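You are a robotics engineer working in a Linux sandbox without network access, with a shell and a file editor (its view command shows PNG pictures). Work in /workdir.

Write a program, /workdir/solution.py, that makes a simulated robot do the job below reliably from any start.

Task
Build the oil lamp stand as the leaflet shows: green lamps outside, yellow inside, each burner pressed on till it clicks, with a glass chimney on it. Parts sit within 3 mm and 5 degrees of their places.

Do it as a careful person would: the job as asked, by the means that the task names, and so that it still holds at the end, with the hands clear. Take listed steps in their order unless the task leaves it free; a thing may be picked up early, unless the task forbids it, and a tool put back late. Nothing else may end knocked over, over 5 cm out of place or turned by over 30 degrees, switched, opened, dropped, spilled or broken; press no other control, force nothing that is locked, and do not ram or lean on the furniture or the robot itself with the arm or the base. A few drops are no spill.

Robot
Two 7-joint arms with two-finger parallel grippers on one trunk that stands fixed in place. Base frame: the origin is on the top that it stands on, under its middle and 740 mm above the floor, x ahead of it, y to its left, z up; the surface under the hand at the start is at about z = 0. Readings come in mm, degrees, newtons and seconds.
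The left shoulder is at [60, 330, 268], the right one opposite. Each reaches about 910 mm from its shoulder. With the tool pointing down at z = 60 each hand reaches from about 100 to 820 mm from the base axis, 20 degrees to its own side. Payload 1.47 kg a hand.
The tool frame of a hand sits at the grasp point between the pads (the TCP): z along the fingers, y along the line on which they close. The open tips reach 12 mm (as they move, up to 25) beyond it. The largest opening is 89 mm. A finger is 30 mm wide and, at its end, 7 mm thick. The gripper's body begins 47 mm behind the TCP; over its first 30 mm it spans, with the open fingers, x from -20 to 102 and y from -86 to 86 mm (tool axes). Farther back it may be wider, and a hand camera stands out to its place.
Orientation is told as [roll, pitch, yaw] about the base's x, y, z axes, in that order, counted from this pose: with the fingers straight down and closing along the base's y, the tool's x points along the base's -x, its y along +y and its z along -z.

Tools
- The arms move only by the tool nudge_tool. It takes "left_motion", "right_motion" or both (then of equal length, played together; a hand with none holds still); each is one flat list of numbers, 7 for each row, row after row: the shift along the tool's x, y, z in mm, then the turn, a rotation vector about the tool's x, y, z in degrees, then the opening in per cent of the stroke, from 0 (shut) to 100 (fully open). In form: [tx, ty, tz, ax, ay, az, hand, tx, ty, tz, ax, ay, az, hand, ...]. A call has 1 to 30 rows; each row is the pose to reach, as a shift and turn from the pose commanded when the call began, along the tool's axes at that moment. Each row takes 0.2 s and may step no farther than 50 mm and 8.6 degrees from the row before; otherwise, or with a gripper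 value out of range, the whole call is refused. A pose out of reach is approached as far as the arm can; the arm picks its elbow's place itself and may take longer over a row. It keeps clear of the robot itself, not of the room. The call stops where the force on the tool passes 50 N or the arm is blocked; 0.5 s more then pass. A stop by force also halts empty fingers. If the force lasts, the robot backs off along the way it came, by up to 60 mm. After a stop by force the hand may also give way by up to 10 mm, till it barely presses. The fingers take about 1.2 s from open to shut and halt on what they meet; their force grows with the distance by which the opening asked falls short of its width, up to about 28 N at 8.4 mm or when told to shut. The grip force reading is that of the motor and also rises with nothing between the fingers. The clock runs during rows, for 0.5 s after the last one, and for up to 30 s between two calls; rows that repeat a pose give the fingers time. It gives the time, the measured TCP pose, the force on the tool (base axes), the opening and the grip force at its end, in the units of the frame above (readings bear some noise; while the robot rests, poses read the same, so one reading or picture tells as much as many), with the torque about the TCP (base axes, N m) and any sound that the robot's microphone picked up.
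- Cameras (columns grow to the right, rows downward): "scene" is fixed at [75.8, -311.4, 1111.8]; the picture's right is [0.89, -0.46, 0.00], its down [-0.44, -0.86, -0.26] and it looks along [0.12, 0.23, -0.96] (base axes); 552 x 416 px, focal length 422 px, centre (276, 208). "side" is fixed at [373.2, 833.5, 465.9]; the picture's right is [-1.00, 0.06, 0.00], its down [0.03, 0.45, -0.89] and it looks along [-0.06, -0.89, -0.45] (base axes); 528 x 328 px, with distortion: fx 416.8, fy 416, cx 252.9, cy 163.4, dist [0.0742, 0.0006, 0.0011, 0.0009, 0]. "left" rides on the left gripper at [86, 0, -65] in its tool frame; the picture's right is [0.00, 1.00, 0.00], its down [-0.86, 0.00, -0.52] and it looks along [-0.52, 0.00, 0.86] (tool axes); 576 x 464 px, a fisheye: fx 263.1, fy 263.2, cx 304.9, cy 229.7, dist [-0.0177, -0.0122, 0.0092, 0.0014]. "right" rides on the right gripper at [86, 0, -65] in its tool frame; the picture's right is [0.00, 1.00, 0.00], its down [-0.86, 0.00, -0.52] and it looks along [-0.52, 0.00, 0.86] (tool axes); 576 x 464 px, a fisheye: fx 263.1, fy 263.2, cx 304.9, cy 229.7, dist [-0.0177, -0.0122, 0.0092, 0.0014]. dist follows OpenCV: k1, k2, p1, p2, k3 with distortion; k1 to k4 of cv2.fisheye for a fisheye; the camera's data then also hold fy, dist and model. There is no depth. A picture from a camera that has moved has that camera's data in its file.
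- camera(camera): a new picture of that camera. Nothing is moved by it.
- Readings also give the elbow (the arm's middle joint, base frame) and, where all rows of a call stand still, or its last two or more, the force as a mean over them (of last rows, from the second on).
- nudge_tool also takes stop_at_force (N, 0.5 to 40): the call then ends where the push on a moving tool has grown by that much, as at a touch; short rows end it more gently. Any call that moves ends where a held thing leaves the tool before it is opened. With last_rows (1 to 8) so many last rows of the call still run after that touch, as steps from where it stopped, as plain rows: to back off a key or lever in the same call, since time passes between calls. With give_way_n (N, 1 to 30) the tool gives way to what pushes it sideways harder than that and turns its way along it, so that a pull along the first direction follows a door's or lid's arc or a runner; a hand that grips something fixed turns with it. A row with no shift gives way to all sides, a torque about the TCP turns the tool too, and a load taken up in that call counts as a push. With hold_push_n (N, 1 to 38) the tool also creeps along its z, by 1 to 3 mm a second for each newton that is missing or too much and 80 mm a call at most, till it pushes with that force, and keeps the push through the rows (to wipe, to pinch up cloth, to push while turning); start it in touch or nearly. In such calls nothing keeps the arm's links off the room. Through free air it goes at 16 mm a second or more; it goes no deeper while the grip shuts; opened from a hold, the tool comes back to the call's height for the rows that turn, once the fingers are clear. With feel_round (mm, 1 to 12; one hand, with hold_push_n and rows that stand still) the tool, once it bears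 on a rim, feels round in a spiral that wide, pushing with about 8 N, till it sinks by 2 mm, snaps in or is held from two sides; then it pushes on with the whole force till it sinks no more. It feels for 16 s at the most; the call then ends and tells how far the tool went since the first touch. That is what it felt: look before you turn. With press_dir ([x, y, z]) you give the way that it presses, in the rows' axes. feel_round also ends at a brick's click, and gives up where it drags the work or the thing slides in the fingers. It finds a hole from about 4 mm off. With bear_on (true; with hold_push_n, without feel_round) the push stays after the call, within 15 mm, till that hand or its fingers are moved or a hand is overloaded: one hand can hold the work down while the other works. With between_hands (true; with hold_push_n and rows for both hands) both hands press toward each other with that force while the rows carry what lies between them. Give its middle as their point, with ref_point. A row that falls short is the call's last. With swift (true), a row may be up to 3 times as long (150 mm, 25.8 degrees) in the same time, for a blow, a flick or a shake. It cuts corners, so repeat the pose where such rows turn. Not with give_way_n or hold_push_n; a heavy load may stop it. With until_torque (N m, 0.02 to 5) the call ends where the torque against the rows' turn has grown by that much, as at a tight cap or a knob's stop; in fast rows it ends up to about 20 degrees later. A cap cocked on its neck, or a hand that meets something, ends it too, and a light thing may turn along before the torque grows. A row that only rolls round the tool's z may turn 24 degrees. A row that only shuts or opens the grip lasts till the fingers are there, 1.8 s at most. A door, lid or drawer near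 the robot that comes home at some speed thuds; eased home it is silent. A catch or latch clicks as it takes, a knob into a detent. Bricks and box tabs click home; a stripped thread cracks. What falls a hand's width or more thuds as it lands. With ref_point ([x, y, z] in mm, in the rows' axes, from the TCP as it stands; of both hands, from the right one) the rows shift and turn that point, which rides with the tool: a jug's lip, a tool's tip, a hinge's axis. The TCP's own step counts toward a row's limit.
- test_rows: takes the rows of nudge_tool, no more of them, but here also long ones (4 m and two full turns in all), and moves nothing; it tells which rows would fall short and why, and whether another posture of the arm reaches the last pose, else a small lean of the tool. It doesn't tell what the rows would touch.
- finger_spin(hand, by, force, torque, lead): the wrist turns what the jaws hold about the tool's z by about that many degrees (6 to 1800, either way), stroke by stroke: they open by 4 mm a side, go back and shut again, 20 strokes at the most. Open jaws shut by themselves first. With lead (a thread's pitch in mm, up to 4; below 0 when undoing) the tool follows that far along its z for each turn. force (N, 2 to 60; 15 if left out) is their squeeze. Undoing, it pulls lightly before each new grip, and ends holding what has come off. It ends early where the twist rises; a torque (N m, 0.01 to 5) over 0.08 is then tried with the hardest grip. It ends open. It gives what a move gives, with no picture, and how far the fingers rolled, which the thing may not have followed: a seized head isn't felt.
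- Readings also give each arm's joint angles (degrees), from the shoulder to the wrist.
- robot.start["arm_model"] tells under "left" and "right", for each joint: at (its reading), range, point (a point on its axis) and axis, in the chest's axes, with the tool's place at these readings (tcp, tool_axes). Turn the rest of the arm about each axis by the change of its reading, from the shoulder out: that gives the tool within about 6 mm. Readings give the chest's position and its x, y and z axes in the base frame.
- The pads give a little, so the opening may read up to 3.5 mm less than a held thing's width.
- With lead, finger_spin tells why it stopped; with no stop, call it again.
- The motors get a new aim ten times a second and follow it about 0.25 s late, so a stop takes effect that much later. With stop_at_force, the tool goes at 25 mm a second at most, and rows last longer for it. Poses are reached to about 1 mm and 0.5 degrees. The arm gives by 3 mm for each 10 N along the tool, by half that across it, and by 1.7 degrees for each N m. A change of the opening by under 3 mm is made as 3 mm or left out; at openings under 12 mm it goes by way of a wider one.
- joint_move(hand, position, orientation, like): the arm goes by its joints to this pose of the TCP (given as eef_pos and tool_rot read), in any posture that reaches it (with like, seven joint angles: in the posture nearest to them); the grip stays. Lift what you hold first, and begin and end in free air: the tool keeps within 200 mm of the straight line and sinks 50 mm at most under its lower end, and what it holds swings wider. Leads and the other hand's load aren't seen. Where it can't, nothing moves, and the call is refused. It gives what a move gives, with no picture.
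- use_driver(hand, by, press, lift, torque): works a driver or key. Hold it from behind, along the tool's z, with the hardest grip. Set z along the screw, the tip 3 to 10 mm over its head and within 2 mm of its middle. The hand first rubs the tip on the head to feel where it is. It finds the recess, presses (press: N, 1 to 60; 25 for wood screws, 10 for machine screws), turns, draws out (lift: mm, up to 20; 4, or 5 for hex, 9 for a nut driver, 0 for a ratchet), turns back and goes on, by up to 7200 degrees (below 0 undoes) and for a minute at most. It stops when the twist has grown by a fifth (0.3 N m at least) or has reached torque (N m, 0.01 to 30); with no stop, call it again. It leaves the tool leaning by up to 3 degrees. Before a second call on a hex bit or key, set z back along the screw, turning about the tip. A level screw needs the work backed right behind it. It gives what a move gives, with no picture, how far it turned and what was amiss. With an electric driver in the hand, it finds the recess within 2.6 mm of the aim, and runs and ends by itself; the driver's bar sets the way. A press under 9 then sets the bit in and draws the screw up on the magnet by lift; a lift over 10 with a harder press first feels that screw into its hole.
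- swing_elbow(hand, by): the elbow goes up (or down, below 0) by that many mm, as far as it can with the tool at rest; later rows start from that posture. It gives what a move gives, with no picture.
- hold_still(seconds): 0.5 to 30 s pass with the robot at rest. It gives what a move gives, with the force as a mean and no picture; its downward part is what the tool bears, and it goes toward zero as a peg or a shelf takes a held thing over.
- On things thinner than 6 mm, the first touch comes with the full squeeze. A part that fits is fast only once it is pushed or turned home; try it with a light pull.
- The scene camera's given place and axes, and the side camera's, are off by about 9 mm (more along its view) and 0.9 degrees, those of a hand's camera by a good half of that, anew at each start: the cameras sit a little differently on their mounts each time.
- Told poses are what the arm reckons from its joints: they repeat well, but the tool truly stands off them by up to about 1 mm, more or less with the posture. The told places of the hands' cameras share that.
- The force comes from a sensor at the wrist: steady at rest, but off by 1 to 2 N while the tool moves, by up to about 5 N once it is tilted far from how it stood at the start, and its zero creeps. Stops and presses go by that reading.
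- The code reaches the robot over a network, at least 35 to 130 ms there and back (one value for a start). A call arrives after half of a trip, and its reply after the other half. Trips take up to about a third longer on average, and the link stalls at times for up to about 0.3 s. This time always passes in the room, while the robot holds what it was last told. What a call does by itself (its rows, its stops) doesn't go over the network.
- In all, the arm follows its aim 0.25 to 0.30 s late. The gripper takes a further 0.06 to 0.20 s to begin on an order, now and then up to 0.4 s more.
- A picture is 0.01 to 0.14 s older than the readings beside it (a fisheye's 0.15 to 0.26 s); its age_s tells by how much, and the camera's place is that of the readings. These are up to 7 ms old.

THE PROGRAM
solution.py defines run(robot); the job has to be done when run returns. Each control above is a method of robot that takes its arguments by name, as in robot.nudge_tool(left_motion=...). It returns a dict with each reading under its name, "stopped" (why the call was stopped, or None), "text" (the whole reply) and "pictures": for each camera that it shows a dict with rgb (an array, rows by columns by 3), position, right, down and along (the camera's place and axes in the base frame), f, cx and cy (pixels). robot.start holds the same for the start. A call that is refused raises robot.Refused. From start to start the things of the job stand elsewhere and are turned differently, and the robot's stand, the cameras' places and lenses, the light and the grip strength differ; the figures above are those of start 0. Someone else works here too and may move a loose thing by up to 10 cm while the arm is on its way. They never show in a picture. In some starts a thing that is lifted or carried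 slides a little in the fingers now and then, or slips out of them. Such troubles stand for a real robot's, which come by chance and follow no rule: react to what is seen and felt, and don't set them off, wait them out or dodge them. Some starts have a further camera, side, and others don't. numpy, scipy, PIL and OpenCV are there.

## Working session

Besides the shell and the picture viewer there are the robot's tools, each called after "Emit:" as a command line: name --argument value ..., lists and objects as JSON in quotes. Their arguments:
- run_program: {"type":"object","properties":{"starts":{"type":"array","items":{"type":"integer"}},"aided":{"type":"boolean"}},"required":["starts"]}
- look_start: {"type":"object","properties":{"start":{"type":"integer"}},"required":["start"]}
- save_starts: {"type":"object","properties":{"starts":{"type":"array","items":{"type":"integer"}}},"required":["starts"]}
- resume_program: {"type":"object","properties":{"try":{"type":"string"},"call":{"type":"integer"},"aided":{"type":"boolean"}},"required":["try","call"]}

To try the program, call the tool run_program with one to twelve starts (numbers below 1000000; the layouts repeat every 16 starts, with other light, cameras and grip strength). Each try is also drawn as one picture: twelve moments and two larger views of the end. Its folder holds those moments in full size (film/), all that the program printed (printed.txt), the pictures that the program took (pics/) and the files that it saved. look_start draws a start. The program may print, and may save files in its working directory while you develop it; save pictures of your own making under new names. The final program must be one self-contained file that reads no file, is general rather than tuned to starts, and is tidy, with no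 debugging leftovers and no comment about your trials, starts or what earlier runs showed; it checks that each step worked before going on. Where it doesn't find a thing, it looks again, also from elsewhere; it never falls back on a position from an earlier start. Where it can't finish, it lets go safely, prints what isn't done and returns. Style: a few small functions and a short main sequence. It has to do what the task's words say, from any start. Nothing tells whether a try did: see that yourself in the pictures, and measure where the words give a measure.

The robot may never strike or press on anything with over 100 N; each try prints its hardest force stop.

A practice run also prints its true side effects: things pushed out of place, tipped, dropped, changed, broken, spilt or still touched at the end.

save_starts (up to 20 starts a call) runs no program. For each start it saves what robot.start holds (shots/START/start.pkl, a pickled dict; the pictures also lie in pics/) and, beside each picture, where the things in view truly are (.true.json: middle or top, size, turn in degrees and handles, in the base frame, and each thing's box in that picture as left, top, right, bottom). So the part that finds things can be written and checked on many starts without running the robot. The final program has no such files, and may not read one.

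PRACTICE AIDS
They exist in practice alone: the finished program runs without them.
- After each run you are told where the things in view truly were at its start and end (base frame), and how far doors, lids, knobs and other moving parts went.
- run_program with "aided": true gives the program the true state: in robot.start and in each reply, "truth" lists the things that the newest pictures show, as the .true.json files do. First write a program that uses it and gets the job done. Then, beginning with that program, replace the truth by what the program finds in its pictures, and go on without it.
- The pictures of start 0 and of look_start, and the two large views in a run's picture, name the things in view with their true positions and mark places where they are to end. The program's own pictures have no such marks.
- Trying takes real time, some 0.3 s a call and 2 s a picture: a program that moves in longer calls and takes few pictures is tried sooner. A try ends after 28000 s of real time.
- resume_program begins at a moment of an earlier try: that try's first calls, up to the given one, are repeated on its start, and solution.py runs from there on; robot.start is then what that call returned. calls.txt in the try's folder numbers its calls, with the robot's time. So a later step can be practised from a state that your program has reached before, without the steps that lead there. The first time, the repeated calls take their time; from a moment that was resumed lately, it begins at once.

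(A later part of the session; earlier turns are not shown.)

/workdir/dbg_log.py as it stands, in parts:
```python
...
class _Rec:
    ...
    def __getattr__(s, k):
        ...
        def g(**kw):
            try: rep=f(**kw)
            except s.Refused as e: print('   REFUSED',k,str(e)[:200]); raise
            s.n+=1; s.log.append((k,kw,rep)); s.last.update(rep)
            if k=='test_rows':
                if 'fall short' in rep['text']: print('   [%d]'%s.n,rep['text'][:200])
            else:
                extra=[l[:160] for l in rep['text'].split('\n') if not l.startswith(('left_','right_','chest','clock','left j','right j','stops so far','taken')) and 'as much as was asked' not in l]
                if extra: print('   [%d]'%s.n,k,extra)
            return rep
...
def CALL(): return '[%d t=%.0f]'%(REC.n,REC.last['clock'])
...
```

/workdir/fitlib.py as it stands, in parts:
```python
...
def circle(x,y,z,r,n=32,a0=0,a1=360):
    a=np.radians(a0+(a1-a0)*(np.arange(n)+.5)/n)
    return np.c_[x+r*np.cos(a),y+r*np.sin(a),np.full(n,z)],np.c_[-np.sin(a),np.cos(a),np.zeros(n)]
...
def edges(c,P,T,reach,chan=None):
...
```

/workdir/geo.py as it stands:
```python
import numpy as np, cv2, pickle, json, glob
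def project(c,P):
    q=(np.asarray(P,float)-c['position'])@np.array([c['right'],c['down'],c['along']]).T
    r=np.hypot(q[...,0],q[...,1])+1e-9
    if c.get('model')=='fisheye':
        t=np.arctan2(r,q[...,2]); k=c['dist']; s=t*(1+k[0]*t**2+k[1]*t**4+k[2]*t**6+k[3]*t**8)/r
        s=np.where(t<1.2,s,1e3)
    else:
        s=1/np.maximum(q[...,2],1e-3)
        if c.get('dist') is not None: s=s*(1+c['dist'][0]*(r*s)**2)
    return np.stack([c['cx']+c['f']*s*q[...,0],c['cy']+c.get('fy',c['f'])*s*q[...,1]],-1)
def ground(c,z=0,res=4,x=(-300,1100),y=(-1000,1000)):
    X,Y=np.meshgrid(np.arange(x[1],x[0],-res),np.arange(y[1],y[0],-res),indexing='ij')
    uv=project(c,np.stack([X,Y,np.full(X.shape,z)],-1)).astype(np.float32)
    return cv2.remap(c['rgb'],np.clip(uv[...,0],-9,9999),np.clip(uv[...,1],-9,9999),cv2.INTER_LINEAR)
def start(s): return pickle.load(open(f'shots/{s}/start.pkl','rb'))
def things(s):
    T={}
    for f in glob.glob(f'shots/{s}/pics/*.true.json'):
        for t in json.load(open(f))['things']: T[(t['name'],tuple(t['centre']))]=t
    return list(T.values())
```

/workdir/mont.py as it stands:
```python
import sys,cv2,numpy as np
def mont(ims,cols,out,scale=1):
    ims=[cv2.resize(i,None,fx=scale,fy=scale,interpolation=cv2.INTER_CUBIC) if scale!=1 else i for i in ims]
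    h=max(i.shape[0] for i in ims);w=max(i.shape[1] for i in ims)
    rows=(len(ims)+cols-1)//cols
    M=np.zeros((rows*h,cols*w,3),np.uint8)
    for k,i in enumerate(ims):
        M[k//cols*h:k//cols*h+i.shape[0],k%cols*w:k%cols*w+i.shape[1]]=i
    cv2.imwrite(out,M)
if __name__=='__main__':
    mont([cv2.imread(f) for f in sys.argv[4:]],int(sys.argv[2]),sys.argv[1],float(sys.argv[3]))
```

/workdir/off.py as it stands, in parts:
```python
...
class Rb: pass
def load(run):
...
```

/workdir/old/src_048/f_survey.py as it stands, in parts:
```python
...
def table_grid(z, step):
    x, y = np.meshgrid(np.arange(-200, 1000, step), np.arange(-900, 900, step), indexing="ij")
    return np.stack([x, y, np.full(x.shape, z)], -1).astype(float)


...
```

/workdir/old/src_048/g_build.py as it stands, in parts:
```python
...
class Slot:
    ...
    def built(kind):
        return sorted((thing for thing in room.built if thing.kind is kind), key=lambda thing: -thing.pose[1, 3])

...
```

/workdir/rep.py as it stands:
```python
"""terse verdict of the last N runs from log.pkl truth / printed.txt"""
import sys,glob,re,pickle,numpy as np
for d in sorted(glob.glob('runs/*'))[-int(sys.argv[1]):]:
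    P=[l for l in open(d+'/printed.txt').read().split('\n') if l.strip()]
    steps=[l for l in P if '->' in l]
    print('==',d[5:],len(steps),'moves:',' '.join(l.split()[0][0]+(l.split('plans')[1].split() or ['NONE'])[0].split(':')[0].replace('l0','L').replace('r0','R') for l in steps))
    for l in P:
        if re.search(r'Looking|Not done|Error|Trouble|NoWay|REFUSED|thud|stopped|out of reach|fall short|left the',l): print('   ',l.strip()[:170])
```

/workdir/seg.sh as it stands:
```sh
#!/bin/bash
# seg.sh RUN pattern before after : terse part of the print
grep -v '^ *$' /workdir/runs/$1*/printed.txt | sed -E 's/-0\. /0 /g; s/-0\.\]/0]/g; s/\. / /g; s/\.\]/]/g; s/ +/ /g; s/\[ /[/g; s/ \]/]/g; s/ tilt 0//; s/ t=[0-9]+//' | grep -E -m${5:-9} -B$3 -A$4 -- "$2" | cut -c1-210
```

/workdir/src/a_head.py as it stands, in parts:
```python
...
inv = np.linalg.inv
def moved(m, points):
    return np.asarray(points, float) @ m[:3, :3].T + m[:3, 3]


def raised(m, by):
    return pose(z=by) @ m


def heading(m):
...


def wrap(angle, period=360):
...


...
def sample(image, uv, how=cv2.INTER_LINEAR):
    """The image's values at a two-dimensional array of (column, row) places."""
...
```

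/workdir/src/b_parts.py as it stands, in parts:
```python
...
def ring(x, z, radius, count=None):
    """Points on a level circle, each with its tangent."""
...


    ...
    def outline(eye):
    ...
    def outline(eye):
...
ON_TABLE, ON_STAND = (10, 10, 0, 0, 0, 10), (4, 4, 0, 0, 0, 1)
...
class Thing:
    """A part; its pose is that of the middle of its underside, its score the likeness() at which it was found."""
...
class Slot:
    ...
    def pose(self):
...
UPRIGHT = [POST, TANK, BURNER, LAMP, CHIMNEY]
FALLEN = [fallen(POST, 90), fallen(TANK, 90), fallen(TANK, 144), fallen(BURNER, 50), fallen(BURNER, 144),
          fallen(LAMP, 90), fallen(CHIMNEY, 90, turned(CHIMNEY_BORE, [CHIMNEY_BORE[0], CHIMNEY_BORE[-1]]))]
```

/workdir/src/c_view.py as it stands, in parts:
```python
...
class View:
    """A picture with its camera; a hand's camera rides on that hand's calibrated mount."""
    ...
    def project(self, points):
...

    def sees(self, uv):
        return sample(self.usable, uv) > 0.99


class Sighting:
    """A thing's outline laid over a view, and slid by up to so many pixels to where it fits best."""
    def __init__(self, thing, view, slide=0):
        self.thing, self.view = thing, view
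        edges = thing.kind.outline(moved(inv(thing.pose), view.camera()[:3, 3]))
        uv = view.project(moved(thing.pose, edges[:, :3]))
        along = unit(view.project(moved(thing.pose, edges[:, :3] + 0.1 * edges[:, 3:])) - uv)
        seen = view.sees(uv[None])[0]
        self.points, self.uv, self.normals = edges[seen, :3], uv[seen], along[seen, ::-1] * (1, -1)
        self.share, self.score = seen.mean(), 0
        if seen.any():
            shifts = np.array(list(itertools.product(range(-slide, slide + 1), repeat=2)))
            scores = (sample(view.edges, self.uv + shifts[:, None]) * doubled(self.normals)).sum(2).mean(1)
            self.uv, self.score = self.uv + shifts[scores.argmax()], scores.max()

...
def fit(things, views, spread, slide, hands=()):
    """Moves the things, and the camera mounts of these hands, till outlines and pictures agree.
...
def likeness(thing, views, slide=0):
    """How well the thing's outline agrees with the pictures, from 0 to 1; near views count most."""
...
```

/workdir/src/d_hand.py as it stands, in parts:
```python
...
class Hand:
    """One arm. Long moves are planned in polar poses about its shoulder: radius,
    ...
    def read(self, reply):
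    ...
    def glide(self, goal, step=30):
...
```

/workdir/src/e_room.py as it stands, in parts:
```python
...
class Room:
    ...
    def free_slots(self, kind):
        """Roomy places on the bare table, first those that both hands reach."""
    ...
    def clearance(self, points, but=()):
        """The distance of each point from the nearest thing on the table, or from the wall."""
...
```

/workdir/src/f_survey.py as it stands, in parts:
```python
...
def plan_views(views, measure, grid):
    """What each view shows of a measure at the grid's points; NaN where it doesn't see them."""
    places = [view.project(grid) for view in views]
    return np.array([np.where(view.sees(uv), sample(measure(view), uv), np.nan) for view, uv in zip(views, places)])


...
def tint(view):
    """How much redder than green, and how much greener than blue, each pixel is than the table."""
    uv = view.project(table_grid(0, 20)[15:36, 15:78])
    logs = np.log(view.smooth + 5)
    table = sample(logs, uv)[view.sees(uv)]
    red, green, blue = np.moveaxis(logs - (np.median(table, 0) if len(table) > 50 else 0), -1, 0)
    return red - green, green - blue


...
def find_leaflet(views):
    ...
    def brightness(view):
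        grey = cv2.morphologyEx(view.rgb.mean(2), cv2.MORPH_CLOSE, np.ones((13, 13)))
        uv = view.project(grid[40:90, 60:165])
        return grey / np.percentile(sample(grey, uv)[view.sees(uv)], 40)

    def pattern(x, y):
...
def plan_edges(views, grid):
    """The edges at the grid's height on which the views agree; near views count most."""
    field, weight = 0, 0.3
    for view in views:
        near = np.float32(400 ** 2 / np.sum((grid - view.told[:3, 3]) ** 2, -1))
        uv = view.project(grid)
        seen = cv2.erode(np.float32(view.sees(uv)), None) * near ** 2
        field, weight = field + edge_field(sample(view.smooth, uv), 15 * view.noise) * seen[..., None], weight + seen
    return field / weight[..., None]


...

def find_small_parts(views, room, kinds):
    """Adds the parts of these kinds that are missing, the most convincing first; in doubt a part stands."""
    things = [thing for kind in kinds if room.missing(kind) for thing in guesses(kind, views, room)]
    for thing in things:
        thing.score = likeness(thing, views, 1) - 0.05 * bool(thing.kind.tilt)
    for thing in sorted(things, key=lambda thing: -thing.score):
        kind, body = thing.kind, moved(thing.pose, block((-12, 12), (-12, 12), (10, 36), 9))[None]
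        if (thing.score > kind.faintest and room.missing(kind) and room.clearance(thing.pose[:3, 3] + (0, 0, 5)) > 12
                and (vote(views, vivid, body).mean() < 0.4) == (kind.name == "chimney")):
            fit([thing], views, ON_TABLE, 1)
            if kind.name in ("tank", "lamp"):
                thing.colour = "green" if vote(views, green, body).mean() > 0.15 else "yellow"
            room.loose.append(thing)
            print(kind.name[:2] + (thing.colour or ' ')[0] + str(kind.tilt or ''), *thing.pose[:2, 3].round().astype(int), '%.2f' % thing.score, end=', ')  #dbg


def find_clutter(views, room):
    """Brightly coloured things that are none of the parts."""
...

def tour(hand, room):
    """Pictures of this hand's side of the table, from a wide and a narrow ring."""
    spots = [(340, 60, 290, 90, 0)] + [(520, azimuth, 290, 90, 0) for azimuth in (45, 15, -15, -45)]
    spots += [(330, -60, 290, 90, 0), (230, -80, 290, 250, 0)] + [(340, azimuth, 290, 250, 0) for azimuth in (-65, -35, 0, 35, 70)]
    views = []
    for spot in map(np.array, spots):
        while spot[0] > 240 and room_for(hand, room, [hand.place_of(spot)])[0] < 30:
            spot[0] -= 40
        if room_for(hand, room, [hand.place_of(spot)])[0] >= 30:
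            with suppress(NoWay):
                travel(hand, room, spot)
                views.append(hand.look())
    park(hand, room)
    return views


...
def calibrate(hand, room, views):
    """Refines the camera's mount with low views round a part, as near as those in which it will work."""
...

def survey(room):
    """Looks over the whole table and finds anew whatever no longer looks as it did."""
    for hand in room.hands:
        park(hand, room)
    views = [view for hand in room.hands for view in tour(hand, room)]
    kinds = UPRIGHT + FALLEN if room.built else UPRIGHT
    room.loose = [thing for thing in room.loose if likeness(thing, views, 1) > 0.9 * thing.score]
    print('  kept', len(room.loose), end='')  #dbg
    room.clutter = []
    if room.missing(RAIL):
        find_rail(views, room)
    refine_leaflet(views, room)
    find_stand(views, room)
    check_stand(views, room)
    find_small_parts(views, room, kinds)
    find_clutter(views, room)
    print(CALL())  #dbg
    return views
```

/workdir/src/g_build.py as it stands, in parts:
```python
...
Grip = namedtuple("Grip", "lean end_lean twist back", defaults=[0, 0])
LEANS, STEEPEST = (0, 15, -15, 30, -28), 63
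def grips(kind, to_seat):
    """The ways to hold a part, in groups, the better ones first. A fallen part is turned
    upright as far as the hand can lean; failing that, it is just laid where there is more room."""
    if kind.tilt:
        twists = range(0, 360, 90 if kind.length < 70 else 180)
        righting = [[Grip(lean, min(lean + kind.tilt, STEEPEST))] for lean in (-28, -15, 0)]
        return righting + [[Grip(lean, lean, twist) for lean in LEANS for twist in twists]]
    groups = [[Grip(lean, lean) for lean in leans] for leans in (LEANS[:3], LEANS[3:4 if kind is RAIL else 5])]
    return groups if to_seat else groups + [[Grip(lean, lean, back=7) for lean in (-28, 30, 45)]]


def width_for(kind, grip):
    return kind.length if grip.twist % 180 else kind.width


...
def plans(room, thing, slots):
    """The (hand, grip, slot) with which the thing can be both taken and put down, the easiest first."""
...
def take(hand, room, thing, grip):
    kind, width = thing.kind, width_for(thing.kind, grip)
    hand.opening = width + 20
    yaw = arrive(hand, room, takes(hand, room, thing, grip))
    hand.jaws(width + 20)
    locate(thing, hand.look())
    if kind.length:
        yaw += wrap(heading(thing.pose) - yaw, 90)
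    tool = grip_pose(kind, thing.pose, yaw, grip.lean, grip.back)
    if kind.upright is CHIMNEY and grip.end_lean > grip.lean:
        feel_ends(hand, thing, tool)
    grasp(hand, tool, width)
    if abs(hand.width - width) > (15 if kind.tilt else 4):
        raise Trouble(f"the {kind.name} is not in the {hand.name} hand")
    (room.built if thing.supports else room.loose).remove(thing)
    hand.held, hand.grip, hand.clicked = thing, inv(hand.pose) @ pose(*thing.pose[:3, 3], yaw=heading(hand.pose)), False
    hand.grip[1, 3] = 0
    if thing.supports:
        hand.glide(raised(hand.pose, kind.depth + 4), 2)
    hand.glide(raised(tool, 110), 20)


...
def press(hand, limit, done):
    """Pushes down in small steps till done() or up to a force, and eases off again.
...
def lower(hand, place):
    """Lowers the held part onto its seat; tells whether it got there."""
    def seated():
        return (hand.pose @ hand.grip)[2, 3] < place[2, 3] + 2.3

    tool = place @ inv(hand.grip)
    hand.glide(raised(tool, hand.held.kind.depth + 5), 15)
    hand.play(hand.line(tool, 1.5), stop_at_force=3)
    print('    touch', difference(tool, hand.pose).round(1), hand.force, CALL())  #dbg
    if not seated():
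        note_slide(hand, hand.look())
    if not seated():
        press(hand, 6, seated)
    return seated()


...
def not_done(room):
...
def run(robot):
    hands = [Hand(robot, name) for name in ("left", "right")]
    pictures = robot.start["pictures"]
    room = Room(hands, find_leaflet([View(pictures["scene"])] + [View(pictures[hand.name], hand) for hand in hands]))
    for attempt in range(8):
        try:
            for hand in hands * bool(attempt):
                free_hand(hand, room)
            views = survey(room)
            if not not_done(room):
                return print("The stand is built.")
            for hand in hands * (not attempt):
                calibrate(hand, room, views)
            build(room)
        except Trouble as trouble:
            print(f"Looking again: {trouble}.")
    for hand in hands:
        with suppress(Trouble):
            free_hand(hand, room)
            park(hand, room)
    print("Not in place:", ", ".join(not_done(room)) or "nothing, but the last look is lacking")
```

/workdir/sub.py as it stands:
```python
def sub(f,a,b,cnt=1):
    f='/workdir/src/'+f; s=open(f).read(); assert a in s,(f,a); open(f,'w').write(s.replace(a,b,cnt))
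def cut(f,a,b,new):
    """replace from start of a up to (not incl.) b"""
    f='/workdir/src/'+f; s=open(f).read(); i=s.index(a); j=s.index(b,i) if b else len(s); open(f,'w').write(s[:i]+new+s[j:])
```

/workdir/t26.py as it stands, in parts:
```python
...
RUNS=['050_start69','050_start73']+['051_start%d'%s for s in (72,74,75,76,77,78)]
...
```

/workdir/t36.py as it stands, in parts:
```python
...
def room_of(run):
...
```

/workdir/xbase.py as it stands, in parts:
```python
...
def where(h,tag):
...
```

```bash
cd /workdir; ls -d runs/059*; ls runs/059_start85 2>/dev/null; python3 rep.py 5 | cut -c1-260; ./seg.sh 059_start88 "left the tool" 8 14 | cut -c1-300 | tail -50
```

```text
runs/059_start84
runs/059_start85
runs/059_start86
runs/059_start87
runs/059_start88
runs/059_start93
runs/059_start95
runs/059_start96
pics
printed.txt
solution.py
== 059_start87 23 moves: pL pR rR tL tl-15 tR tR tR bL lR tL bL lL tL bR lL tR bR lR cL cL cr15 cR
    [371] nudge_tool ['stopped in row 3 (left hand): the held thing left the tool; the commanded pose is now the measured one']
    [639] nudge_tool ['stopped in row 4 (right hand): the held thing left the tool; the commanded pose is now the measured one']
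== 059_start88 19 moves: pL pR rL tL tL tR tR tL bL lL tL bL lL tL bR lL tL bR lR
    [367] nudge_tool ['head pan, tilt: [3.1, 60.5]', 'stopped in row 6 (left hand): the held thing left the tool; the commanded pose is now the measured one']
    Looking again: the left hand was held up on its way.
    Looking again: no tank is at hand for a burner.
    Looking again: no tank is at hand for a burner.
    Looking again: no tank is at hand for a burner.
    Looking again: no tank is at hand for a burner.
    Looking again: no tank is at hand for a burner.
    Looking again: no tank is at hand for a burner.
    Looking again: no tank is at hand for a burner.
== 059_start93 10 moves: pL pR rL tL tL tR tR tL bL lL
    [372] nudge_tool ['stopped in row 4 (right hand): the held thing left the tool; the commanded pose is now the measured one']
== 059_start95 26 moves: pl-15 pL pl-15/63/0/0 pL rL tL tL tL tR tL bL lL tL bL lL lL tL bL lL tL bR lL cL cL cL cR
    [157] joint_move ['heard: thud', 'stopped (left hand): the held thing left the tool; the commanded pose is now the measured one']
    Looking again: the left hand was held up on its way.
    Looking again: the lamp doesn't go onto its seat.
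== 059_start96 11 moves: pL pR rR tl-15 tl-15 tR tr15 tR bL lR tL
 [360] nudge_tool ['head pan, tilt: [3.1, 60.5]']
 [361] hold_still ['head pan, tilt: [3.1, 60.5]']
 see lamp [-0.1 -0.3 0] 0.68 [362]
 [363] nudge_tool ['head pan, tilt: [3.1, 60.5]']
 [364] nudge_tool ['head pan, tilt: [3.1, 60.5]']
 [365] nudge_tool ['head pan, tilt: [3.1, 60.5]']
 [366] nudge_tool ['head pan, tilt: [3.1, 60.5]']
 grip 47.2 [-0.1 -0.4 0.5] [366]
 [367] nudge_tool ['head pan, tilt: [3.1, 60.5]', 'stopped in row 6 (left hand): the held thing left the tool; the commanded pose is now the measured one']
Looking again: the left hand was held up on its way.
 [368] nudge_tool ['head pan, tilt: [3.1, 60.5]']
 [369] nudge_tool ['head pan, tilt: [3.1, 60.5]']
 [370] nudge_tool ['head pan, tilt: [3.1, 60.5]']
 [371] nudge_tool ['head pan, tilt: [3.1, 60.5]']
 [372] nudge_tool ['head pan, tilt: [3.1, 60.5]']
 [373] joint_move ['head pan, tilt: [3.1, 60.5]']
 [374] joint_move ['head pan, tilt: [3.1, 60.5]']
 [375] joint_move ['head pan, tilt: [3.1, 60.5]']
 [376] joint_move ['head pan, tilt: [3.1, 60.5]']
 [377] nudge_tool ['head pan, tilt: [3.1, 60.5]']
 [378] hold_still ['head pan, tilt: [3.1, 60.5]']
 [380] joint_move ['head pan, tilt: [3.1, 60.5]']
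 [381] hold_still ['head pan, tilt: [3.1, 60.5]']
```

```bash
cd /workdir && sed -i "s/'stops so far','taken'/'stops so far','taken','head pan'/" dbg_log.py; for s in 85 93 96; do echo == $s; ls runs/059_start$s/pics | wc -l; ls -l --time-style=full-iso runs/059_start$s/printed.txt | cut -c30-; tail -3 runs/059_start$s/printed.txt | cut -c1-200; done; ls -l --time-style=full-iso runs/059_start*/log.pkl runs/059_start*/solution.py | cut -c20-; dmesg 2>/dev/null | tail -5; cat /sys/fs/cgroup/memory.events /sys/fs/cgroup/memory.peak /sys/fs/cgroup/memory.max 2>/dev/null; df -h /workdir | tail -1
```

```text
== 85
132
 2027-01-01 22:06:58.332535989 +0000 runs/059_start85/printed.txt
    grip 47.2 [0.5 0.2 0.9] [389 t=570]
    down [250.   -0.9  43.6] [0.5 0.2 0.6] [396 t=584]
burner  [475. 280.] -> [250.  -1.  52.] [398 t=587] plans l0
== 93
130
 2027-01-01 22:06:59.284536024 +0000 runs/059_start93/printed.txt
    see rail [-0.5  0.1 -0.1] 0.88  [396 t=583]
    touch [ 0.2  0.5 -0.2 -0.1  0.1  0.4] [-0.1  0.6 -0.4] [399 t=590]
    centre [-0.8  0.5]
== 96
130
 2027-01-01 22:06:59.472536030 +0000 runs/059_start96/printed.txt
tank  [434. -50.] -> [250.   0.   0.] [378 t=562] plans l0
    see tank [-0.6 -0.1 -0. ] 0.77  [388 t=577]
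    grip 47.7 [-0.6 -0.6  0.6] [392 t=585]
agent 117611534 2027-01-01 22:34:58.672597404 +0000 runs/059_start84/log.pkl
agent     61608 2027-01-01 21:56:25.609565212 +0000 runs/059_start84/solution.py
agent     61608 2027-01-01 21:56:24.848717488 +0000 runs/059_start85/solution.py
agent 118239324 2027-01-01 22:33:20.560593818 +0000 runs/059_start86/log.pkl
agent     61608 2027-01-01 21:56:41.785255538 +0000 runs/059_start86/solution.py
agent  99684996 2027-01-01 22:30:19.660587206 +0000 runs/059_start87/log.pkl
agent     61608 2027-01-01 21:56:41.103796119 +0000 runs/059_start87/solution.py
agent 203687720 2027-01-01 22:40:16.468609019 +0000 runs/059_start88/log.pkl
agent     61608 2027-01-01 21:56:23.850855087 +0000 runs/059_start88/solution.py
agent     61608 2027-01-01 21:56:39.561621061 +0000 runs/059_start93/solution.py
agent 145838882 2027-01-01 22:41:49.136612406 +0000 runs/059_start95/log.pkl
agent     61608 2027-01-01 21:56:42.290012058 +0000 runs/059_start95/solution.py
agent     61608 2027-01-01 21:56:25.393798515 +0000 runs/059_start96/solution.py
/dev/vda        252G  8.9G   73G  11% /
```

```bash
cd /workdir && grep -v "head pan" runs/059_start88/printed.txt | grep -v '^ *$' | sed -n '/held up/,$p' | cut -c1-330 | grep -vE "^    (see|grip|slid|touch|down|press|centre)" | head -40; echo; ./seg.sh 059_start95 "go onto its seat" 22 10 | cut -c1-220
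```

```text
Looking again: the left hand was held up on its way.
  kept 7  leaflet [-0. -0.  0. -0. -0.  0.] 0.77  foot [354.9   9.1] 93.6 0.27 
+ta 0.75 +ta 0.77 +ta 0.78 -la 0.08 -ta 0.12 
cl [  0. 228.] 40cl [ 720. -420.] 41[453 t=642]
tank  [352.  49.] -> [200.   0.   0.] [453 t=642] plans l0
burner  [431. 367.] -> [199.  -1.  52.] [473 t=704] plans l0
lamp  [200.  -2.] -> [352.  47.  92.] [533 t=792] plans l0
tank  [357. -30.] -> [200.   0.   0.] [563 t=843] plans l0
burner  [ 537. -375.] -> [201.  -0.  52.] [582 t=879] plans r0
lamp  [200.  -0.] -> [357. -30.  92.] [618 t=935] plans l0
tank  [ 361. -109.] -> [200.   0.   0.] [647 t=986] plans l0
burner  [ 313. -377.] -> [200.  -0.  52.] [666 t=1022] plans r0
lamp  [200.  -0.] -> [348. 126.  92.] [703 t=1079] plans r0
Looking again: no tank is at hand for a burner.
  kept 4  leaflet [ 0.  0.  0.  0. -0.  0.] 0.82  foot [354.7   9. ] 93.6 0.24 
+la 0.68 +la 0.65 +la 0.65 -la 0.10 -ta 0.12 -ch 0.16 -ch 0.16 -ch 0.16 
cl [  0. 230.] 40cl [ 722. -422.] 43[813 t=1238]
Looking again: no tank is at hand for a burner.
  kept 4  leaflet [-0.  0.  0. -0. -0. -0.] 0.81  foot [354.7   8.8] 93.6 0.24 
+la 0.69 +la 0.65 +la 0.64 -la 0.10 -ta 0.13 -ch 0.15 -ch 0.16 -ch 0.17 
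cl [  0. 230.] 40cl [ 722. -422.] 43[895 t=1369]
Looking again: no tank is at hand for a burner.
  kept 4  leaflet [ 0. -0.  0. -0. -0. -0.] 0.81  foot [354.8   8.9] 93.6 0.24 
+la 0.69 +la 0.65 +la 0.65 -la 0.10 -ta 0.12 -ch 0.17 -ch 0.16 -ch 0.20 
cl [  0. 232.] 40cl [ 720. -422.] 42[977 t=1500]
Looking again: no tank is at hand for a burner.
  kept 4  leaflet [-0. -0.  0. -0. -0.  0.] 0.81  foot [354.7   8.7] 93.6 0.24 
+la 0.69 +la 0.65 +la 0.66 -la 0.10 -ta 0.12 -ch 0.16 -ch 0.14 -ch 0.19 
cl [  0. 230.] 40cl [ 720. -420.] 44[1059 t=1638]
Looking again: no tank is at hand for a burner.
  kept 4  leaflet [-0. -0.  0. -0. -0. -0.] 0.82  foot [354.7   8.8] 93.6 0.25 
+la 0.68 +la 0.65 +la 0.65 -la 0.10 -ta 0.13 -ch 0.16 -ch 0.16 -ch 0.16 
cl [  0. 232.] 40cl [ 722. -422.] 43[1141 t=1766]
Looking again: no tank is at hand for a burner.
  kept 4  leaflet [-0. -0.  0. -0. -0. -0.] 0.82  foot [354.7   8.5] 93.6 0.24 
+la 0.69 +la 0.65 +la 0.64 -la 0.10 -ta 0.13 -ch 0.16 -ch 0.15 -ch 0.20 
cl [  0. 230.] 40cl [ 722. -422.] 43[1223 t=1889]
Looking again: no tank is at hand for a burner.
Not in place: 1 of 4 lamps, 4 of 4 chimneys

 press [-0.1 0.1 -1.6] [0 0.9 20.6] 43.2 True [559]
 see lamp [0.6 -0.3 0] 0.73 [564]
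lamp [300 -41] -> [388 298 92] [564] plans l0
 see lamp [0.1 0.2 0] 0.72 [570]
 grip 47.3 [-0.1 -0.4 0.1] [574]
 slid 6.0 0.49 [581]
 see rail [0 -0.1 0] 0.97 [581]
 touch [-0.1 0.1 -3 -0.1 0 0.3] [-0.3 -0.1 0.4] [584]
 slid 1.5 0.5 [586]
 press [-0.1 -0.2 -0.1] [1 0 6.9] 46.9 False [589]
 touch [0.7 -0.1 -14 -0.1 -0.1 -0.2] [0.3 -0.6 -0.6] [592]
 slid 1.5 0.54 [594]
 press [-0.4 -0.2 -11.5] [-1 -1.4 7.1] 46.9 False [606]
 touch [-1 -0.1 -13.9 0 -0.1 -0.2] [-0.1 0.3 0.2] [609]
 slid 1.5 0.55 [611]
 press [-0.1 -0.8 -11.7] [-1.3 -1.9 8.2] 46.9 False [624]
 touch [0.8 -0.3 -2.6 0.1 0 0.3] [0.6 -0.6 0.8] [627]
 slid 1.5 0.5 [629]
 press [-0.5 0.1 -0.2] [0.4 0.9 7.2] 46.9 False [632]
 touch [-0.3 0 -16.3 0.1 0.3 -0.4] [0.3 -0.4 0.3] [635]
 slid 1.5 0.52 [637]
 press [-1 -0.4 -13.9] [-2.8 -1 9] 46.9 False [650]
Looking again: the lamp doesn't go onto its seat.
 down [300.2 -40.7 50.5] [-0.2 0.1 0.5] [658]
 kept 6 leaflet [0 0 0 0 0 0] 0.78 foot [388.9 257.8] 90.9 0.27 
+la 0.66 +ta 0.69 +ta 0.68 -la 0.11 -ta 0.11 -ch 0.13 
lay 300 -41 0.70, cl [734 -168] 48cl [756 -214] 21[744]
lamp [300 -41] -> [389 298 92] [744] plans l0
 see lamp [-0.1 -0.4 0] 0.75 [752]
 grip 47.3 [0.9 -0.5 0.1] [756]
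 slid 0.0 0.52 [763]
 see rail [0.6 0.3 0.1] 0.97 [763]
 touch [-0.2 -0.8 -17.8 0.1 -0.1 0] [0.9 -0.7 -0.9] [766]
```

```bash
cd /workdir && cat t35.py && cat > t43.py <<'E'
from t36 import *
ims=[]
for run in RUNS:
    room=room_of(run)
    for t in room.loose:
        if t.kind.tilt and next(plans(room,t,room.free_slots(t.kind.upright)[:2]),None) is None:
            x,y=np.meshgrid(np.arange(130,-130,-1.),np.arange(130,-130,-1.),indexing='ij')
            im=np.full(x.shape+(3,),255,np.uint8)
            for z,c in ((5,(200,200,200)),(20,(150,150,150)),(40,(90,90,90)),(100,(0,0,0))):
                g=np.stack([x+t.pose[0,3],y+t.pose[1,3],0*x+z],-1); im[room.clearance(g,[t])<0]=c
            for p in moved(t.pose,t.kind.outline(np.array([.1,0,900]))[:,:3])-t.pose[:3,3]: cv2.circle(im,(int(130-p[1]),int(130-p[0])),1,(0,0,255),-1)
            cv2.putText(im,'%s %s%d %d,%d'%(run[-2:],t.kind.name[:2],t.kind.tilt,*t.pose[:2,3]),(3,14),0,.5,(255,0,0),1); im[:,-2:]=0; im[-2:]=0
            ims.append(im)
ims+=[ims[0]*0]*(-len(ims)%4)
cv2.imwrite('v/noplan.png',np.vstack([np.hstack(ims[i:i+4]) for i in range(0,len(ims),4)]))
E
python3 t43.py
```

```text
from t26 import *
import io,contextlib
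def judge(room,T):
    out=[]; used=set()
    for t in T:
        c=[th for th in room.loose if th.kind is not RAIL and np.hypot(*(th.pose[:2,3]-t['centre'][:2]))<15]
        ok=c and c[0].kind.name==NAMES[t['name']] and abs(c[0].kind.tilt-t['tilt'])<15
        if ok: used.add(c[0])
        else: out.append('MISS %s%d %s'%(NAMES[t['name']],t['tilt'],t['centre'][:2]))
    out+=['FALSE %s%d %s'%(th.kind.name,th.kind.tilt,th.pose[:2,3].round()) for th in room.loose if th not in used and th.kind is not RAIL]
    return out
if __name__=='__main__':
  for run in [RUNS[int(i)] for i in sys.argv[1:]]:
    g,room,T=scene(run); t0=time.time()
    with contextlib.redirect_stdout(io.StringIO()) as f: find_small_parts(g,room,UPRIGHT,0.6)
    print(run[-2:],end=' ');find_small_parts(g,room,UPRIGHT+FALLEN); print('\n  ',judge(room,T),'%.0fs'%(time.time()-t0))
[('post', 90, 98, 34, 2), ('tank', 90, 62, 48, 8), ('tank', 144, 65, 63, 12), ('burner', 50, 44, 41, 6), ('burner', 144, 44, 38, 2), ('lamp', 90, 107, 48, 8), ('chimney', 90, 67, 40, 4)]
```

View /workdir/v/noplan.png

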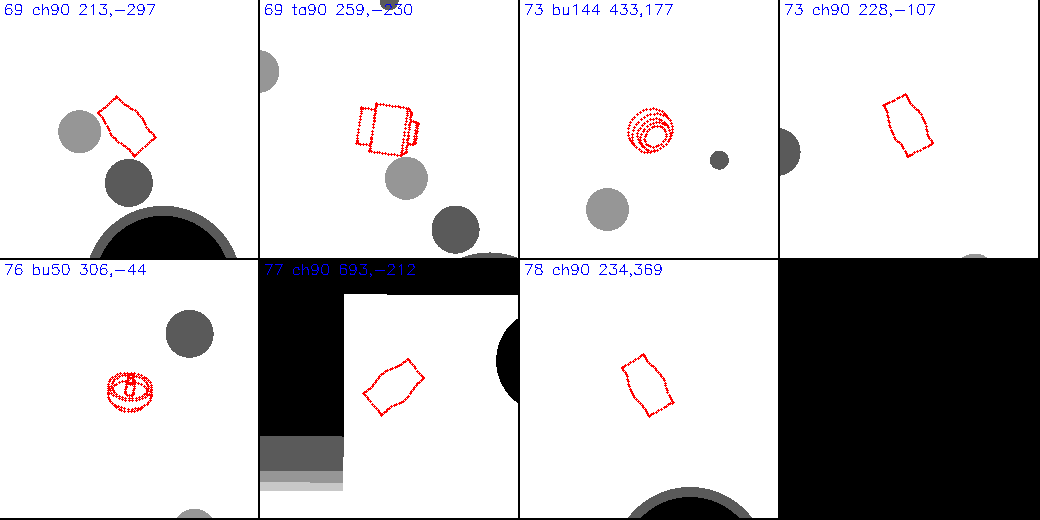

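```bash
cd /workdir && sed -i 's/,\[t\])<0\]/,[t])<=0]/' t43.py && python3 t43.py >/dev/null
```

```text
(no output)
```

View /workdir/v/noplan.png

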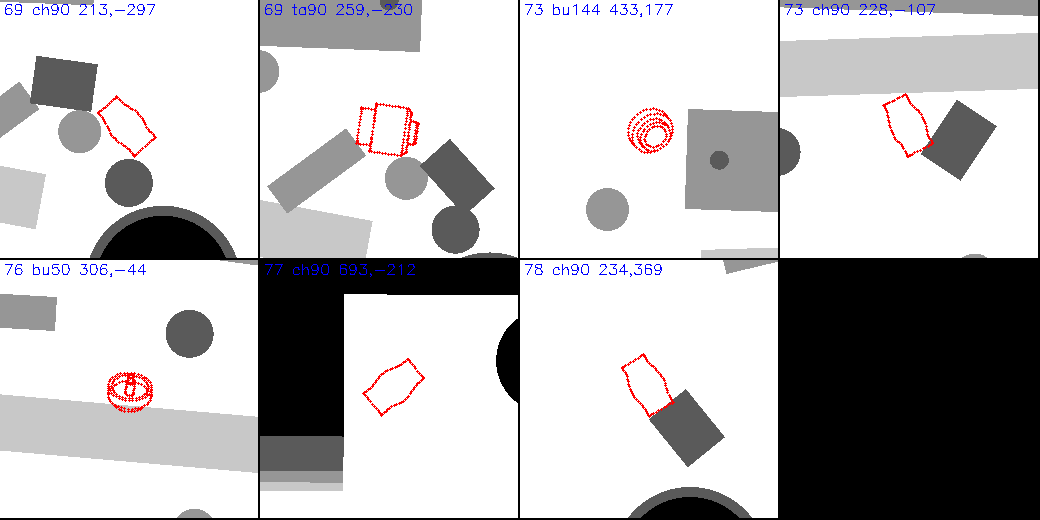

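```bash
cd /workdir && cat t26.py | head -40; cat > t44.py <<'E'
from off import *
def late_views(run,lo,hi):
    L=pickle.load(open(glob.glob(f'runs/{run}*/log.pkl')[0],'rb')); r=Rb(); r.start=L[0][2]
    H={n:Hand(r,n) for n in('left','right')}; V=[]
    P=open(glob.glob(f'runs/{run}*/printed.txt')[0]).read()
    for h,m in zip(H.values(),re.findall(r'mount \[([^\]]*)\]',P)): h.mount=np.array(m.split(),float)
    for i,l in enumerate(L[:hi]):
        if 'left_eef_pos' in l[2]:
            for h in H.values(): h.read(l[2])
        if i>=lo and l[0]=='camera' and l[1]['camera'] in H:
            n=l[1]['camera']; v=View(l[2]['pictures'][n],H[n]); v.i=i; V.append(v)
    return L[0],list(H.values()),V
if __name__=='__main__':
    L0,H,V=late_views('059_start88',730,814)
    K=FALLEN[5]; t=Thing(K,pose(2,238,yaw=30)); ims=[]
    print(likeness(t,V,3)); fit([t],V,ON_TABLE,4); print(t.pose[:2,3],heading(t.pose),likeness(t,V,1))
    for v in V:
        s=Sighting(t,v,1); print(v.i,v.hand.name[0],round(s.share,2),round(float(s.score),2),round(np.linalg.norm((v.told-t.pose)[:3,3])),end=' | ')
        if s.share>.3:
            im=v.picture['rgb'][...,::-1].copy()
            for p in s.uv: cv2.circle(im,tuple(p.round().astype(int)),0,(0,0,255),-1)
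            ims.append(cv2.resize(im,None,fx=.6,fy=.6,interpolation=cv2.INTER_AREA))
    ims+=[ims[0]*0]*(-len(ims)%4)
    cv2.imwrite('v/a.png',np.vstack([np.hstack(ims[i:i+4]) for i in range(0,len(ims),4)]))
E
python3 t44.py
```

```text
from t24 import *
RUNS=['050_start69','050_start73']+['051_start%d'%s for s in (72,74,75,76,77,78)]
def scene(run):
    L,H,G=surveys(run); g=G[-1]
    T={}
    for l in L[g[0].i:]:
        for t in l[2].get('truth') or []:
            k=[k for k in T if k[0]==t['name'] and np.hypot(k[1]-t['centre'][0],k[2]-t['centre'][1])<25]
            if k: del T[k[0]]
            T[(t['name'],*t['centre'][:2])]=t
    room=Room(H,leaflet(L,H)); import io,contextlib
    with contextlib.redirect_stdout(io.StringIO()):
        room.built=[1]; find_rail(g,room); room.built=[]; refine_leaflet(g,room); find_stand(g,room)
    return g,room,[t for t in T.values() if t['name'] not in('stand foot','bamboo rail') and t['centre'][2]>0]
if __name__=='__main__':
    for run in RUNS:
        g,room,T=scene(run)
        print(run,len(g),' '.join('%s%d,%d,%d/%d/%d'%(t['name'].split()[-1][:2],*t['centre'],t['tilt'],t['yaw']) for t in T if t['tilt']>3))
    print(T[0])
0.31012688391479487
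[  3.45162003 237.52996506] 29.286700796293125 0.30802407763148887
739 l 1.0 0.03 579 | 742 l 0.0 0.0 721 | 745 l 0.0 0.0 695 | 748 l 0.0 0.0 655 | 751 l 0.19 0.24 610 | 754 l 1.0 0.37 452 | 757 l 1.0 0.36 426 | 760 l 0.79 0.4 502 | 763 l 0.95 0.63 542 | 766 l 1.0 0.7 581 | 769 l 1.0 0.03 601 | 772 l 1.0 0.13 596 | 778 r 0.0 0.0 942 | 781 r 0.0 0.0 1060 | 784 r 0.0 0.0 919 | 787 r 0.0 0.0 732 | 790 r 0.0 0.0 526 | 793 r 0.0 0.0 452 | 796 r 1.0 0.2 515 | 799 r 0.54 0.3 528 | 802 r 1.0 0.22 684 | 805 r 0.39 0.18 853 | 808 r 0.0 0.0 969 | 811 r 1.0 0.02 1012 | 
```

View /workdir/v/a.png

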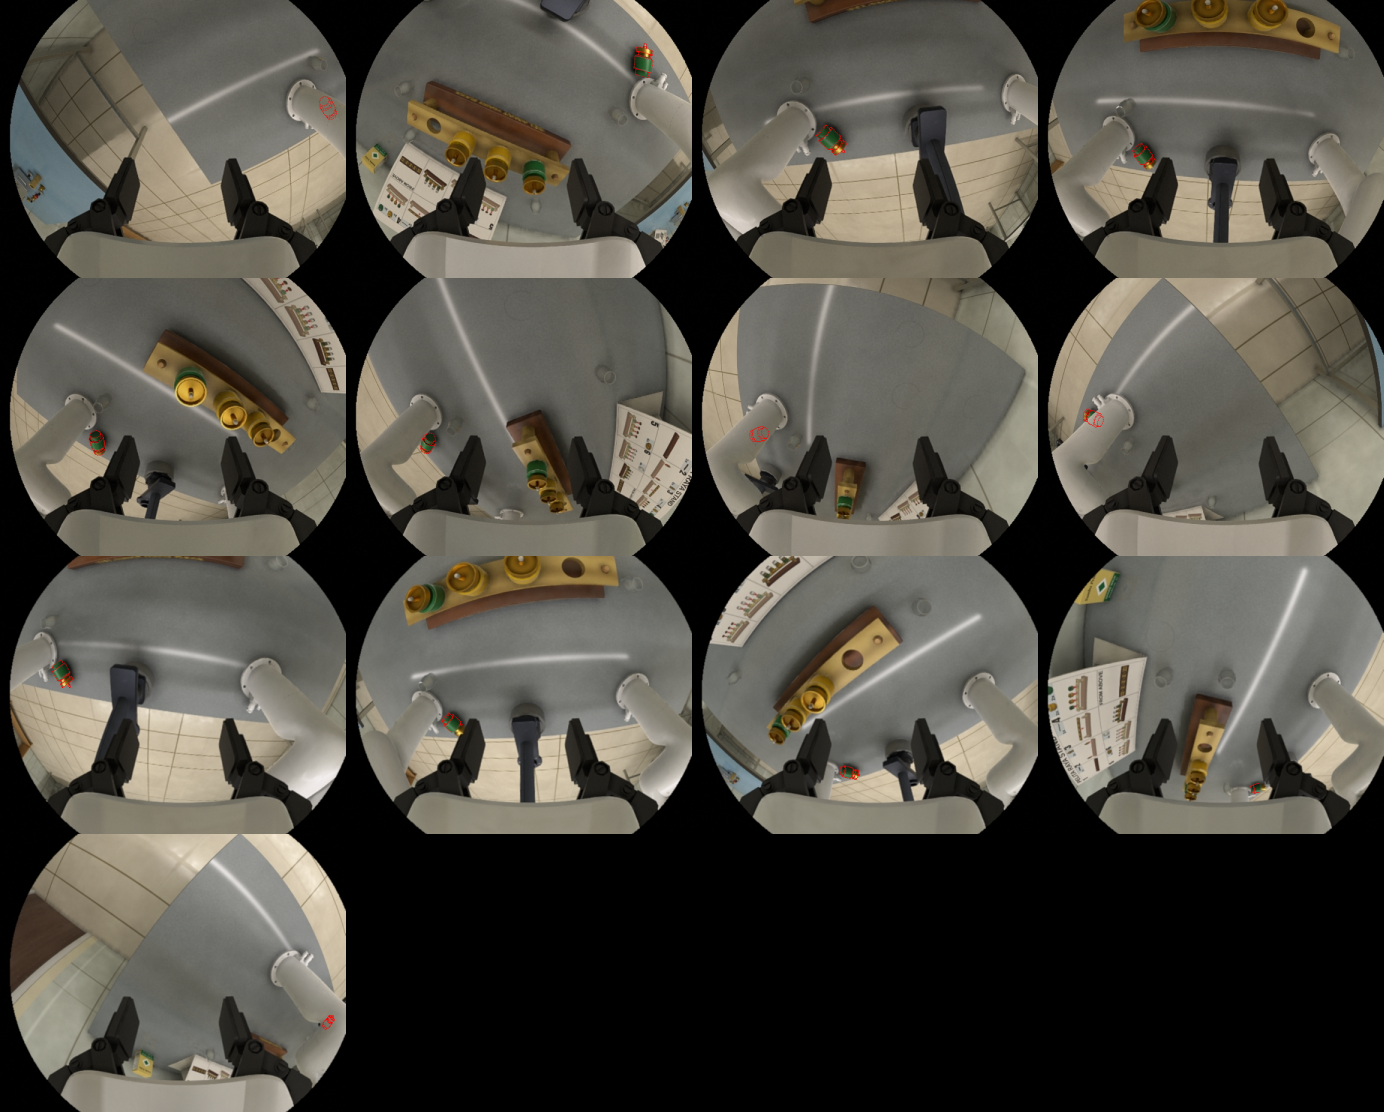

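```bash
cd /workdir && python3 - <<'E'
from sub import sub
G='g_build.py'; V='c_view.py'; F='f_survey.py'
sub(V,'''    def sees(self, uv):
        return sample(self.usable, uv) > 0.99
''','''    def spot(self, points):
        """Where a two-dimensional array of points lies in the picture, and which of them are in plain sight."""
        uv, eye = self.project(points), self.told[:2, 3]
        seen, rays = sample(self.usable, uv) > 0.99, points[..., :2] - eye
        for column in self.hand.shoulder[:2] * [(1, 1), (1, -1)] - eye if self.hand else ():
            nearest = np.clip(rays @ column / (rays ** 2 + 1e-9).sum(-1), 0, 1)[..., None] * rays
            seen &= np.linalg.norm(nearest - column, axis=-1) > 48
        return uv, seen
''')
sub(V,'''        uv = view.project(moved(thing.pose, edges[:, :3]))
        along =''','''        (uv,), (seen,) = view.spot(moved(thing.pose, edges[None, :, :3]))
        along =''')
sub(V,'''        seen = view.sees(uv[None])[0]
''','')
sub(F,'''    places = [view.project(grid) for view in views]
    return np.array([np.where(view.sees(uv), sample(measure(view), uv), np.nan) for view, uv in zip(views, places)])
''','''    spots = (view.spot(grid) for view in views)
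    return np.array([np.where(seen, sample(measure(view), uv), np.nan) for view, (uv, seen) in zip(views, spots)])
''')
sub(F,'''    uv = view.project(table_grid(0, 20)[15:36, 15:78])
''','''    uv, seen = view.spot(table_grid(0, 20)[15:36, 15:78])
''')
sub(F,'sample(logs, uv)[view.sees(uv)]','sample(logs, uv)[seen]')
sub(F,'''        uv = view.project(grid[40:90, 60:165])
        return grey / np.percentile(sample(grey, uv)[view.sees(uv)], 40)
''','''        uv, seen = view.spot(grid[40:90, 60:165])
        return grey / np.percentile(sample(grey, uv)[seen], 40)
''')
sub(F,'''        uv = view.project(grid)
        seen = cv2.erode(np.float32(view.sees(uv)), None) * near ** 2
''','''        uv, seen = view.spot(grid)
        seen = cv2.erode(np.float32(seen), None) * near ** 2
''')
sub(F,'''def tour(hand, room):
    """Pictures of this hand's side of the table, from a wide and a narrow ring."""
''','''def tour(hand, room, skew):
    """Pictures of this hand's side of the table, from a wide and a narrow ring; skew shifts the points of view."""
''')
sub(F,'''    for spot in map(np.array, spots):
''','''    for spot in np.add(spots, (0, 12 * skew, -25 * abs(skew), 25 * skew, 0)):
''')
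sub(F,'def survey(room):','def survey(room, skew):')
sub(F,'tour(hand, room)]','tour(hand, room, skew)]')
sub(G,'''            views = survey(room)
            if not not_done(room):
                return print("The stand is built.")
            for hand in hands * (not attempt):
                calibrate(hand, room, views)
''','''            survey(room, skew=(0, 0, 1, -1)[attempt % 4])
            if not not_done(room):
                return print("The stand is built.")
''')
sub(F,'''    kinds = UPRIGHT + FALLEN if room.built else UPRIGHT
''','''    first = not room.built
''')
sub(F,'''    find_small_parts(views, room, kinds)
    find_clutter(views, room)
    print(CALL())  #dbg
    return views''','''    find_small_parts(views, room, UPRIGHT if first else UPRIGHT + FALLEN)
    find_clutter(views, room)
    print(CALL())  #dbg
    for hand in room.hands * first:
        calibrate(hand, room, views)''')
sub(G,'''        twists = range(0, 360, 90 if kind.length < 70 else 180)
        righting = [[Grip(lean, min(lean + kind.tilt, STEEPEST))] for lean in (-28, -15, 0)]
        return righting + [[Grip(lean, lean, twist) for lean in LEANS for twist in twists]]
''','''        twists = [twist for twist in range(0, 360, 30) if width_for(kind, Grip(0, 0, twist)) < 70]
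        righting = [[Grip(lean, min(lean + kind.tilt, STEEPEST))] for lean in (-28, -15, 0)]
        return righting + [[Grip(lean, lean, twist, 7 * (abs(lean) > 20)) for twist in twists] for lean in (*LEANS, 45)]
''')
sub(G,'''    return kind.length if grip.twist % 180 else kind.width
''','''    return np.hypot(kind.width * np.cos(np.radians(grip.twist)), kind.length * np.sin(np.radians(grip.twist)))
''')
sub(G,'yaw += wrap(heading(thing.pose) - yaw, 90)','yaw += wrap(heading(thing.pose) + grip.twist - yaw, 180)')
sub(G,'if abs(hand.width - width) > (15 if kind.tilt else 4):','if hand.width < 15 if kind.tilt else abs(hand.width - width) > 4:')
sub(G,'''    def seated():
        return (hand.pose @ hand.grip)[2, 3] < place[2, 3] + 2.3

    tool = place @ inv(hand.grip)
    hand.glide(raised(tool, hand.held.kind.depth + 5), 15)
''','''    def seated(slack=2.3):
        return (hand.pose @ hand.grip)[2, 3] < place[2, 3] + slack

    tool, depth = place @ inv(hand.grip), hand.held.kind.depth
    hand.glide(raised(tool, depth + 5), 15)
''')
sub(G,'''        press(hand, 6, seated)
    return seated()
''','''        press(hand, 6, seated)
    return seated(min(0.45 * depth, 6))
''')
E
grep -n "sees(" src/*.py; ./mk.sh dbg; cat ex16.py x.sh; cat t24.py | head -30
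```

```text
1324 solution.py
def truths():
    REC.camera(camera='scene'); return REC.last['truth']
def tell(tag,at=None):
    print(tag,' '.join('%s%d,%d,%d/%d'%(t['name'].split()[-1][:2],*t['centre'],t['tilt']) for t in truths() if t['tilt']>3))
def run(robot):
    key=tuple(int(v) for v in robot.start['right_eef_pos'][:1]+robot.start['left_joint angles'][:0])
    hands=[mk(robot,n) for n in('left','right')]
    T=[t for t in truths() if t['name']=='stand foot'][0]['centre']
    M,lf=min(DATA,key=lambda d:np.hypot(*np.subtract(d[0],T)[:2]))[1:]
    for h,m in zip(hands,M): h.mount=np.array(m)
    room=Room(hands,pose(*lf[:2],yaw=lf[2])); global UPRIGHT
    U=UPRIGHT; UPRIGHT=U+FALLEN; survey(room); UPRIGHT=U
    for attempt in range(3):
        todo=[t for t in room.loose if t.kind.tilt]
        if not todo: break
        for t in todo:
            try:
                if t.kind.upright is CHIMNEY: feel_ends(room,t)
                if carry(room,[t],room.free_slots(t.kind.upright)):
                    n=room.loose[-1]; h=min(hands,key=lambda h:apart(h.pose,n.pose))
                    robot.hold_still(seconds=2); T=robot.camera(camera=h.name)['truth']
                    print('STOOD',t.kind.name,t.kind.tilt,n.pose[:2,3].round(),[(q['centre'],q['tilt']) for q in T if _N.get(q['name'])==t.kind.name and np.hypot(*(q['centre'][:2]-n.pose[:2,3]))<90])
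                else: print('CANNOT',t.kind.name,t.kind.tilt)
            except Trouble as e:
                print('TROUBLE',t.kind.name,t.kind.tilt,e)
                for h in hands: free_hand(h,room)
        if all(t.kind.tilt<100 for t in todo): break
        survey(room)
    for h in hands: park(h,room)
    tell('END')
DATA= [([396.0, -57.0, 0.0], [[-6.03, 3.43, -2.05, 0.0, 0.17, 0.52], [4.47, 3.93, -4.56, -0.42, 0.02, -0.25]], [591.2, -94.6, 0.2]), ([398.0, -63.0, 0.0], [[-1.1, 2.88, 13.53, 0.63, 0.57, -0.21], [1.03, 4.0, 5.96, 0.26, 0.13, 0.68]], [591.3, 15.4, 0.2]), ([354.0, 10.0, 0.0], [[-0.44, 0.33, 1.82, -0.26, 0.47, 0.5], [-2.58, 0.67, -1.79, -0.45, 0.15, 0.08]], [585.6, -43.1, -4.9]), ([416.0, 166.0, 0.0], [[0.75, -3.71, 2.48, -0.2, 0.44, -0.2], [-2.07, -1.51, 7.04, 0.41, -0.49, -0.0]], [581.8, 68.0, -0.4]), ([394.0, 216.0, 0.0], [[-3.15, 5.1, -13.03, 0.07, -0.03, -0.15], [-3.57, 5.55, -2.15, 0.2, -0.22, -0.05]], [588.8, 282.0, -1.2]), ([494.0, -76.0, 0.0], [[-0.2, -0.31, -12.58, -0.45, 0.01, 0.37], [-0.63, 1.81, 6.53, -0.13, -0.35, -0.22]], [600.7, -48.7, 0.0]), ([504.0, 41.0, 0.0], [[-1.69, 1.27, 2.11, 0.05, 0.08, 0.06], [0.64, -0.99, -1.93, -0.0, 0.59, -0.27]], [591.3, 50.0, -0.3]), ([406.0, -84.0, 0.0], [[-2.43, -0.48, -1.28, -0.41, -0.24, -0.61], [4.34, 2.58, 3.42, -0.35, 0.27, 0.73]], [597.4, -32.9, -1.5])]
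#!/bin/bash
cd /workdir; cat src/*.py xbase.py $1 dbg_log.py > solution.py
from off import *
def surveys(run):
    L,H,V=survey_views(run,99999); V=[v for v in V if 270<v.tool[2,3]<310]
    G=[[V[0]]]
    for a,b in zip(V,V[1:]):
        if b.i-a.i>25: G.append([])
        G[-1].append(b)
    return L,H,[g for g in G if len(g)>12]
if __name__=='__main__':
  for run in ('049_start64','049_start65','049_start66','049_start67'):
    L,H,G=surveys(run)
    for g in G[:5]:
        T=[l[2]['truth'] for l in L[g[0].i:g[-1].i] if l[2].get('truth')]
        T={(t['name'],*np.round(np.array(t['centre'])/20)):t for tt in T for t in tt}.values()
        out=[]
        for t in T:
            if t['name']=='lamp tank' and t['centre'][2]<60:
                lamp=any(b['name']=='wick burner' and np.hypot(*(np.array(b['centre'])-t['centre'])[:2])<5 for b in T)
                P=moved(pose(*t['centre'][:2]),block((-14,14),(-14,14),(10,40),10))[None]
                m=plan_views(g,lambda v:tint(v)[0],P); m=m[np.isfinite(m)]
                out.append('%s%.2f(%.2f)'%('L' if lamp else 't',(m<-.3).mean(),np.percentile(m,20)))
        print(run,g[0].i,*out)
```

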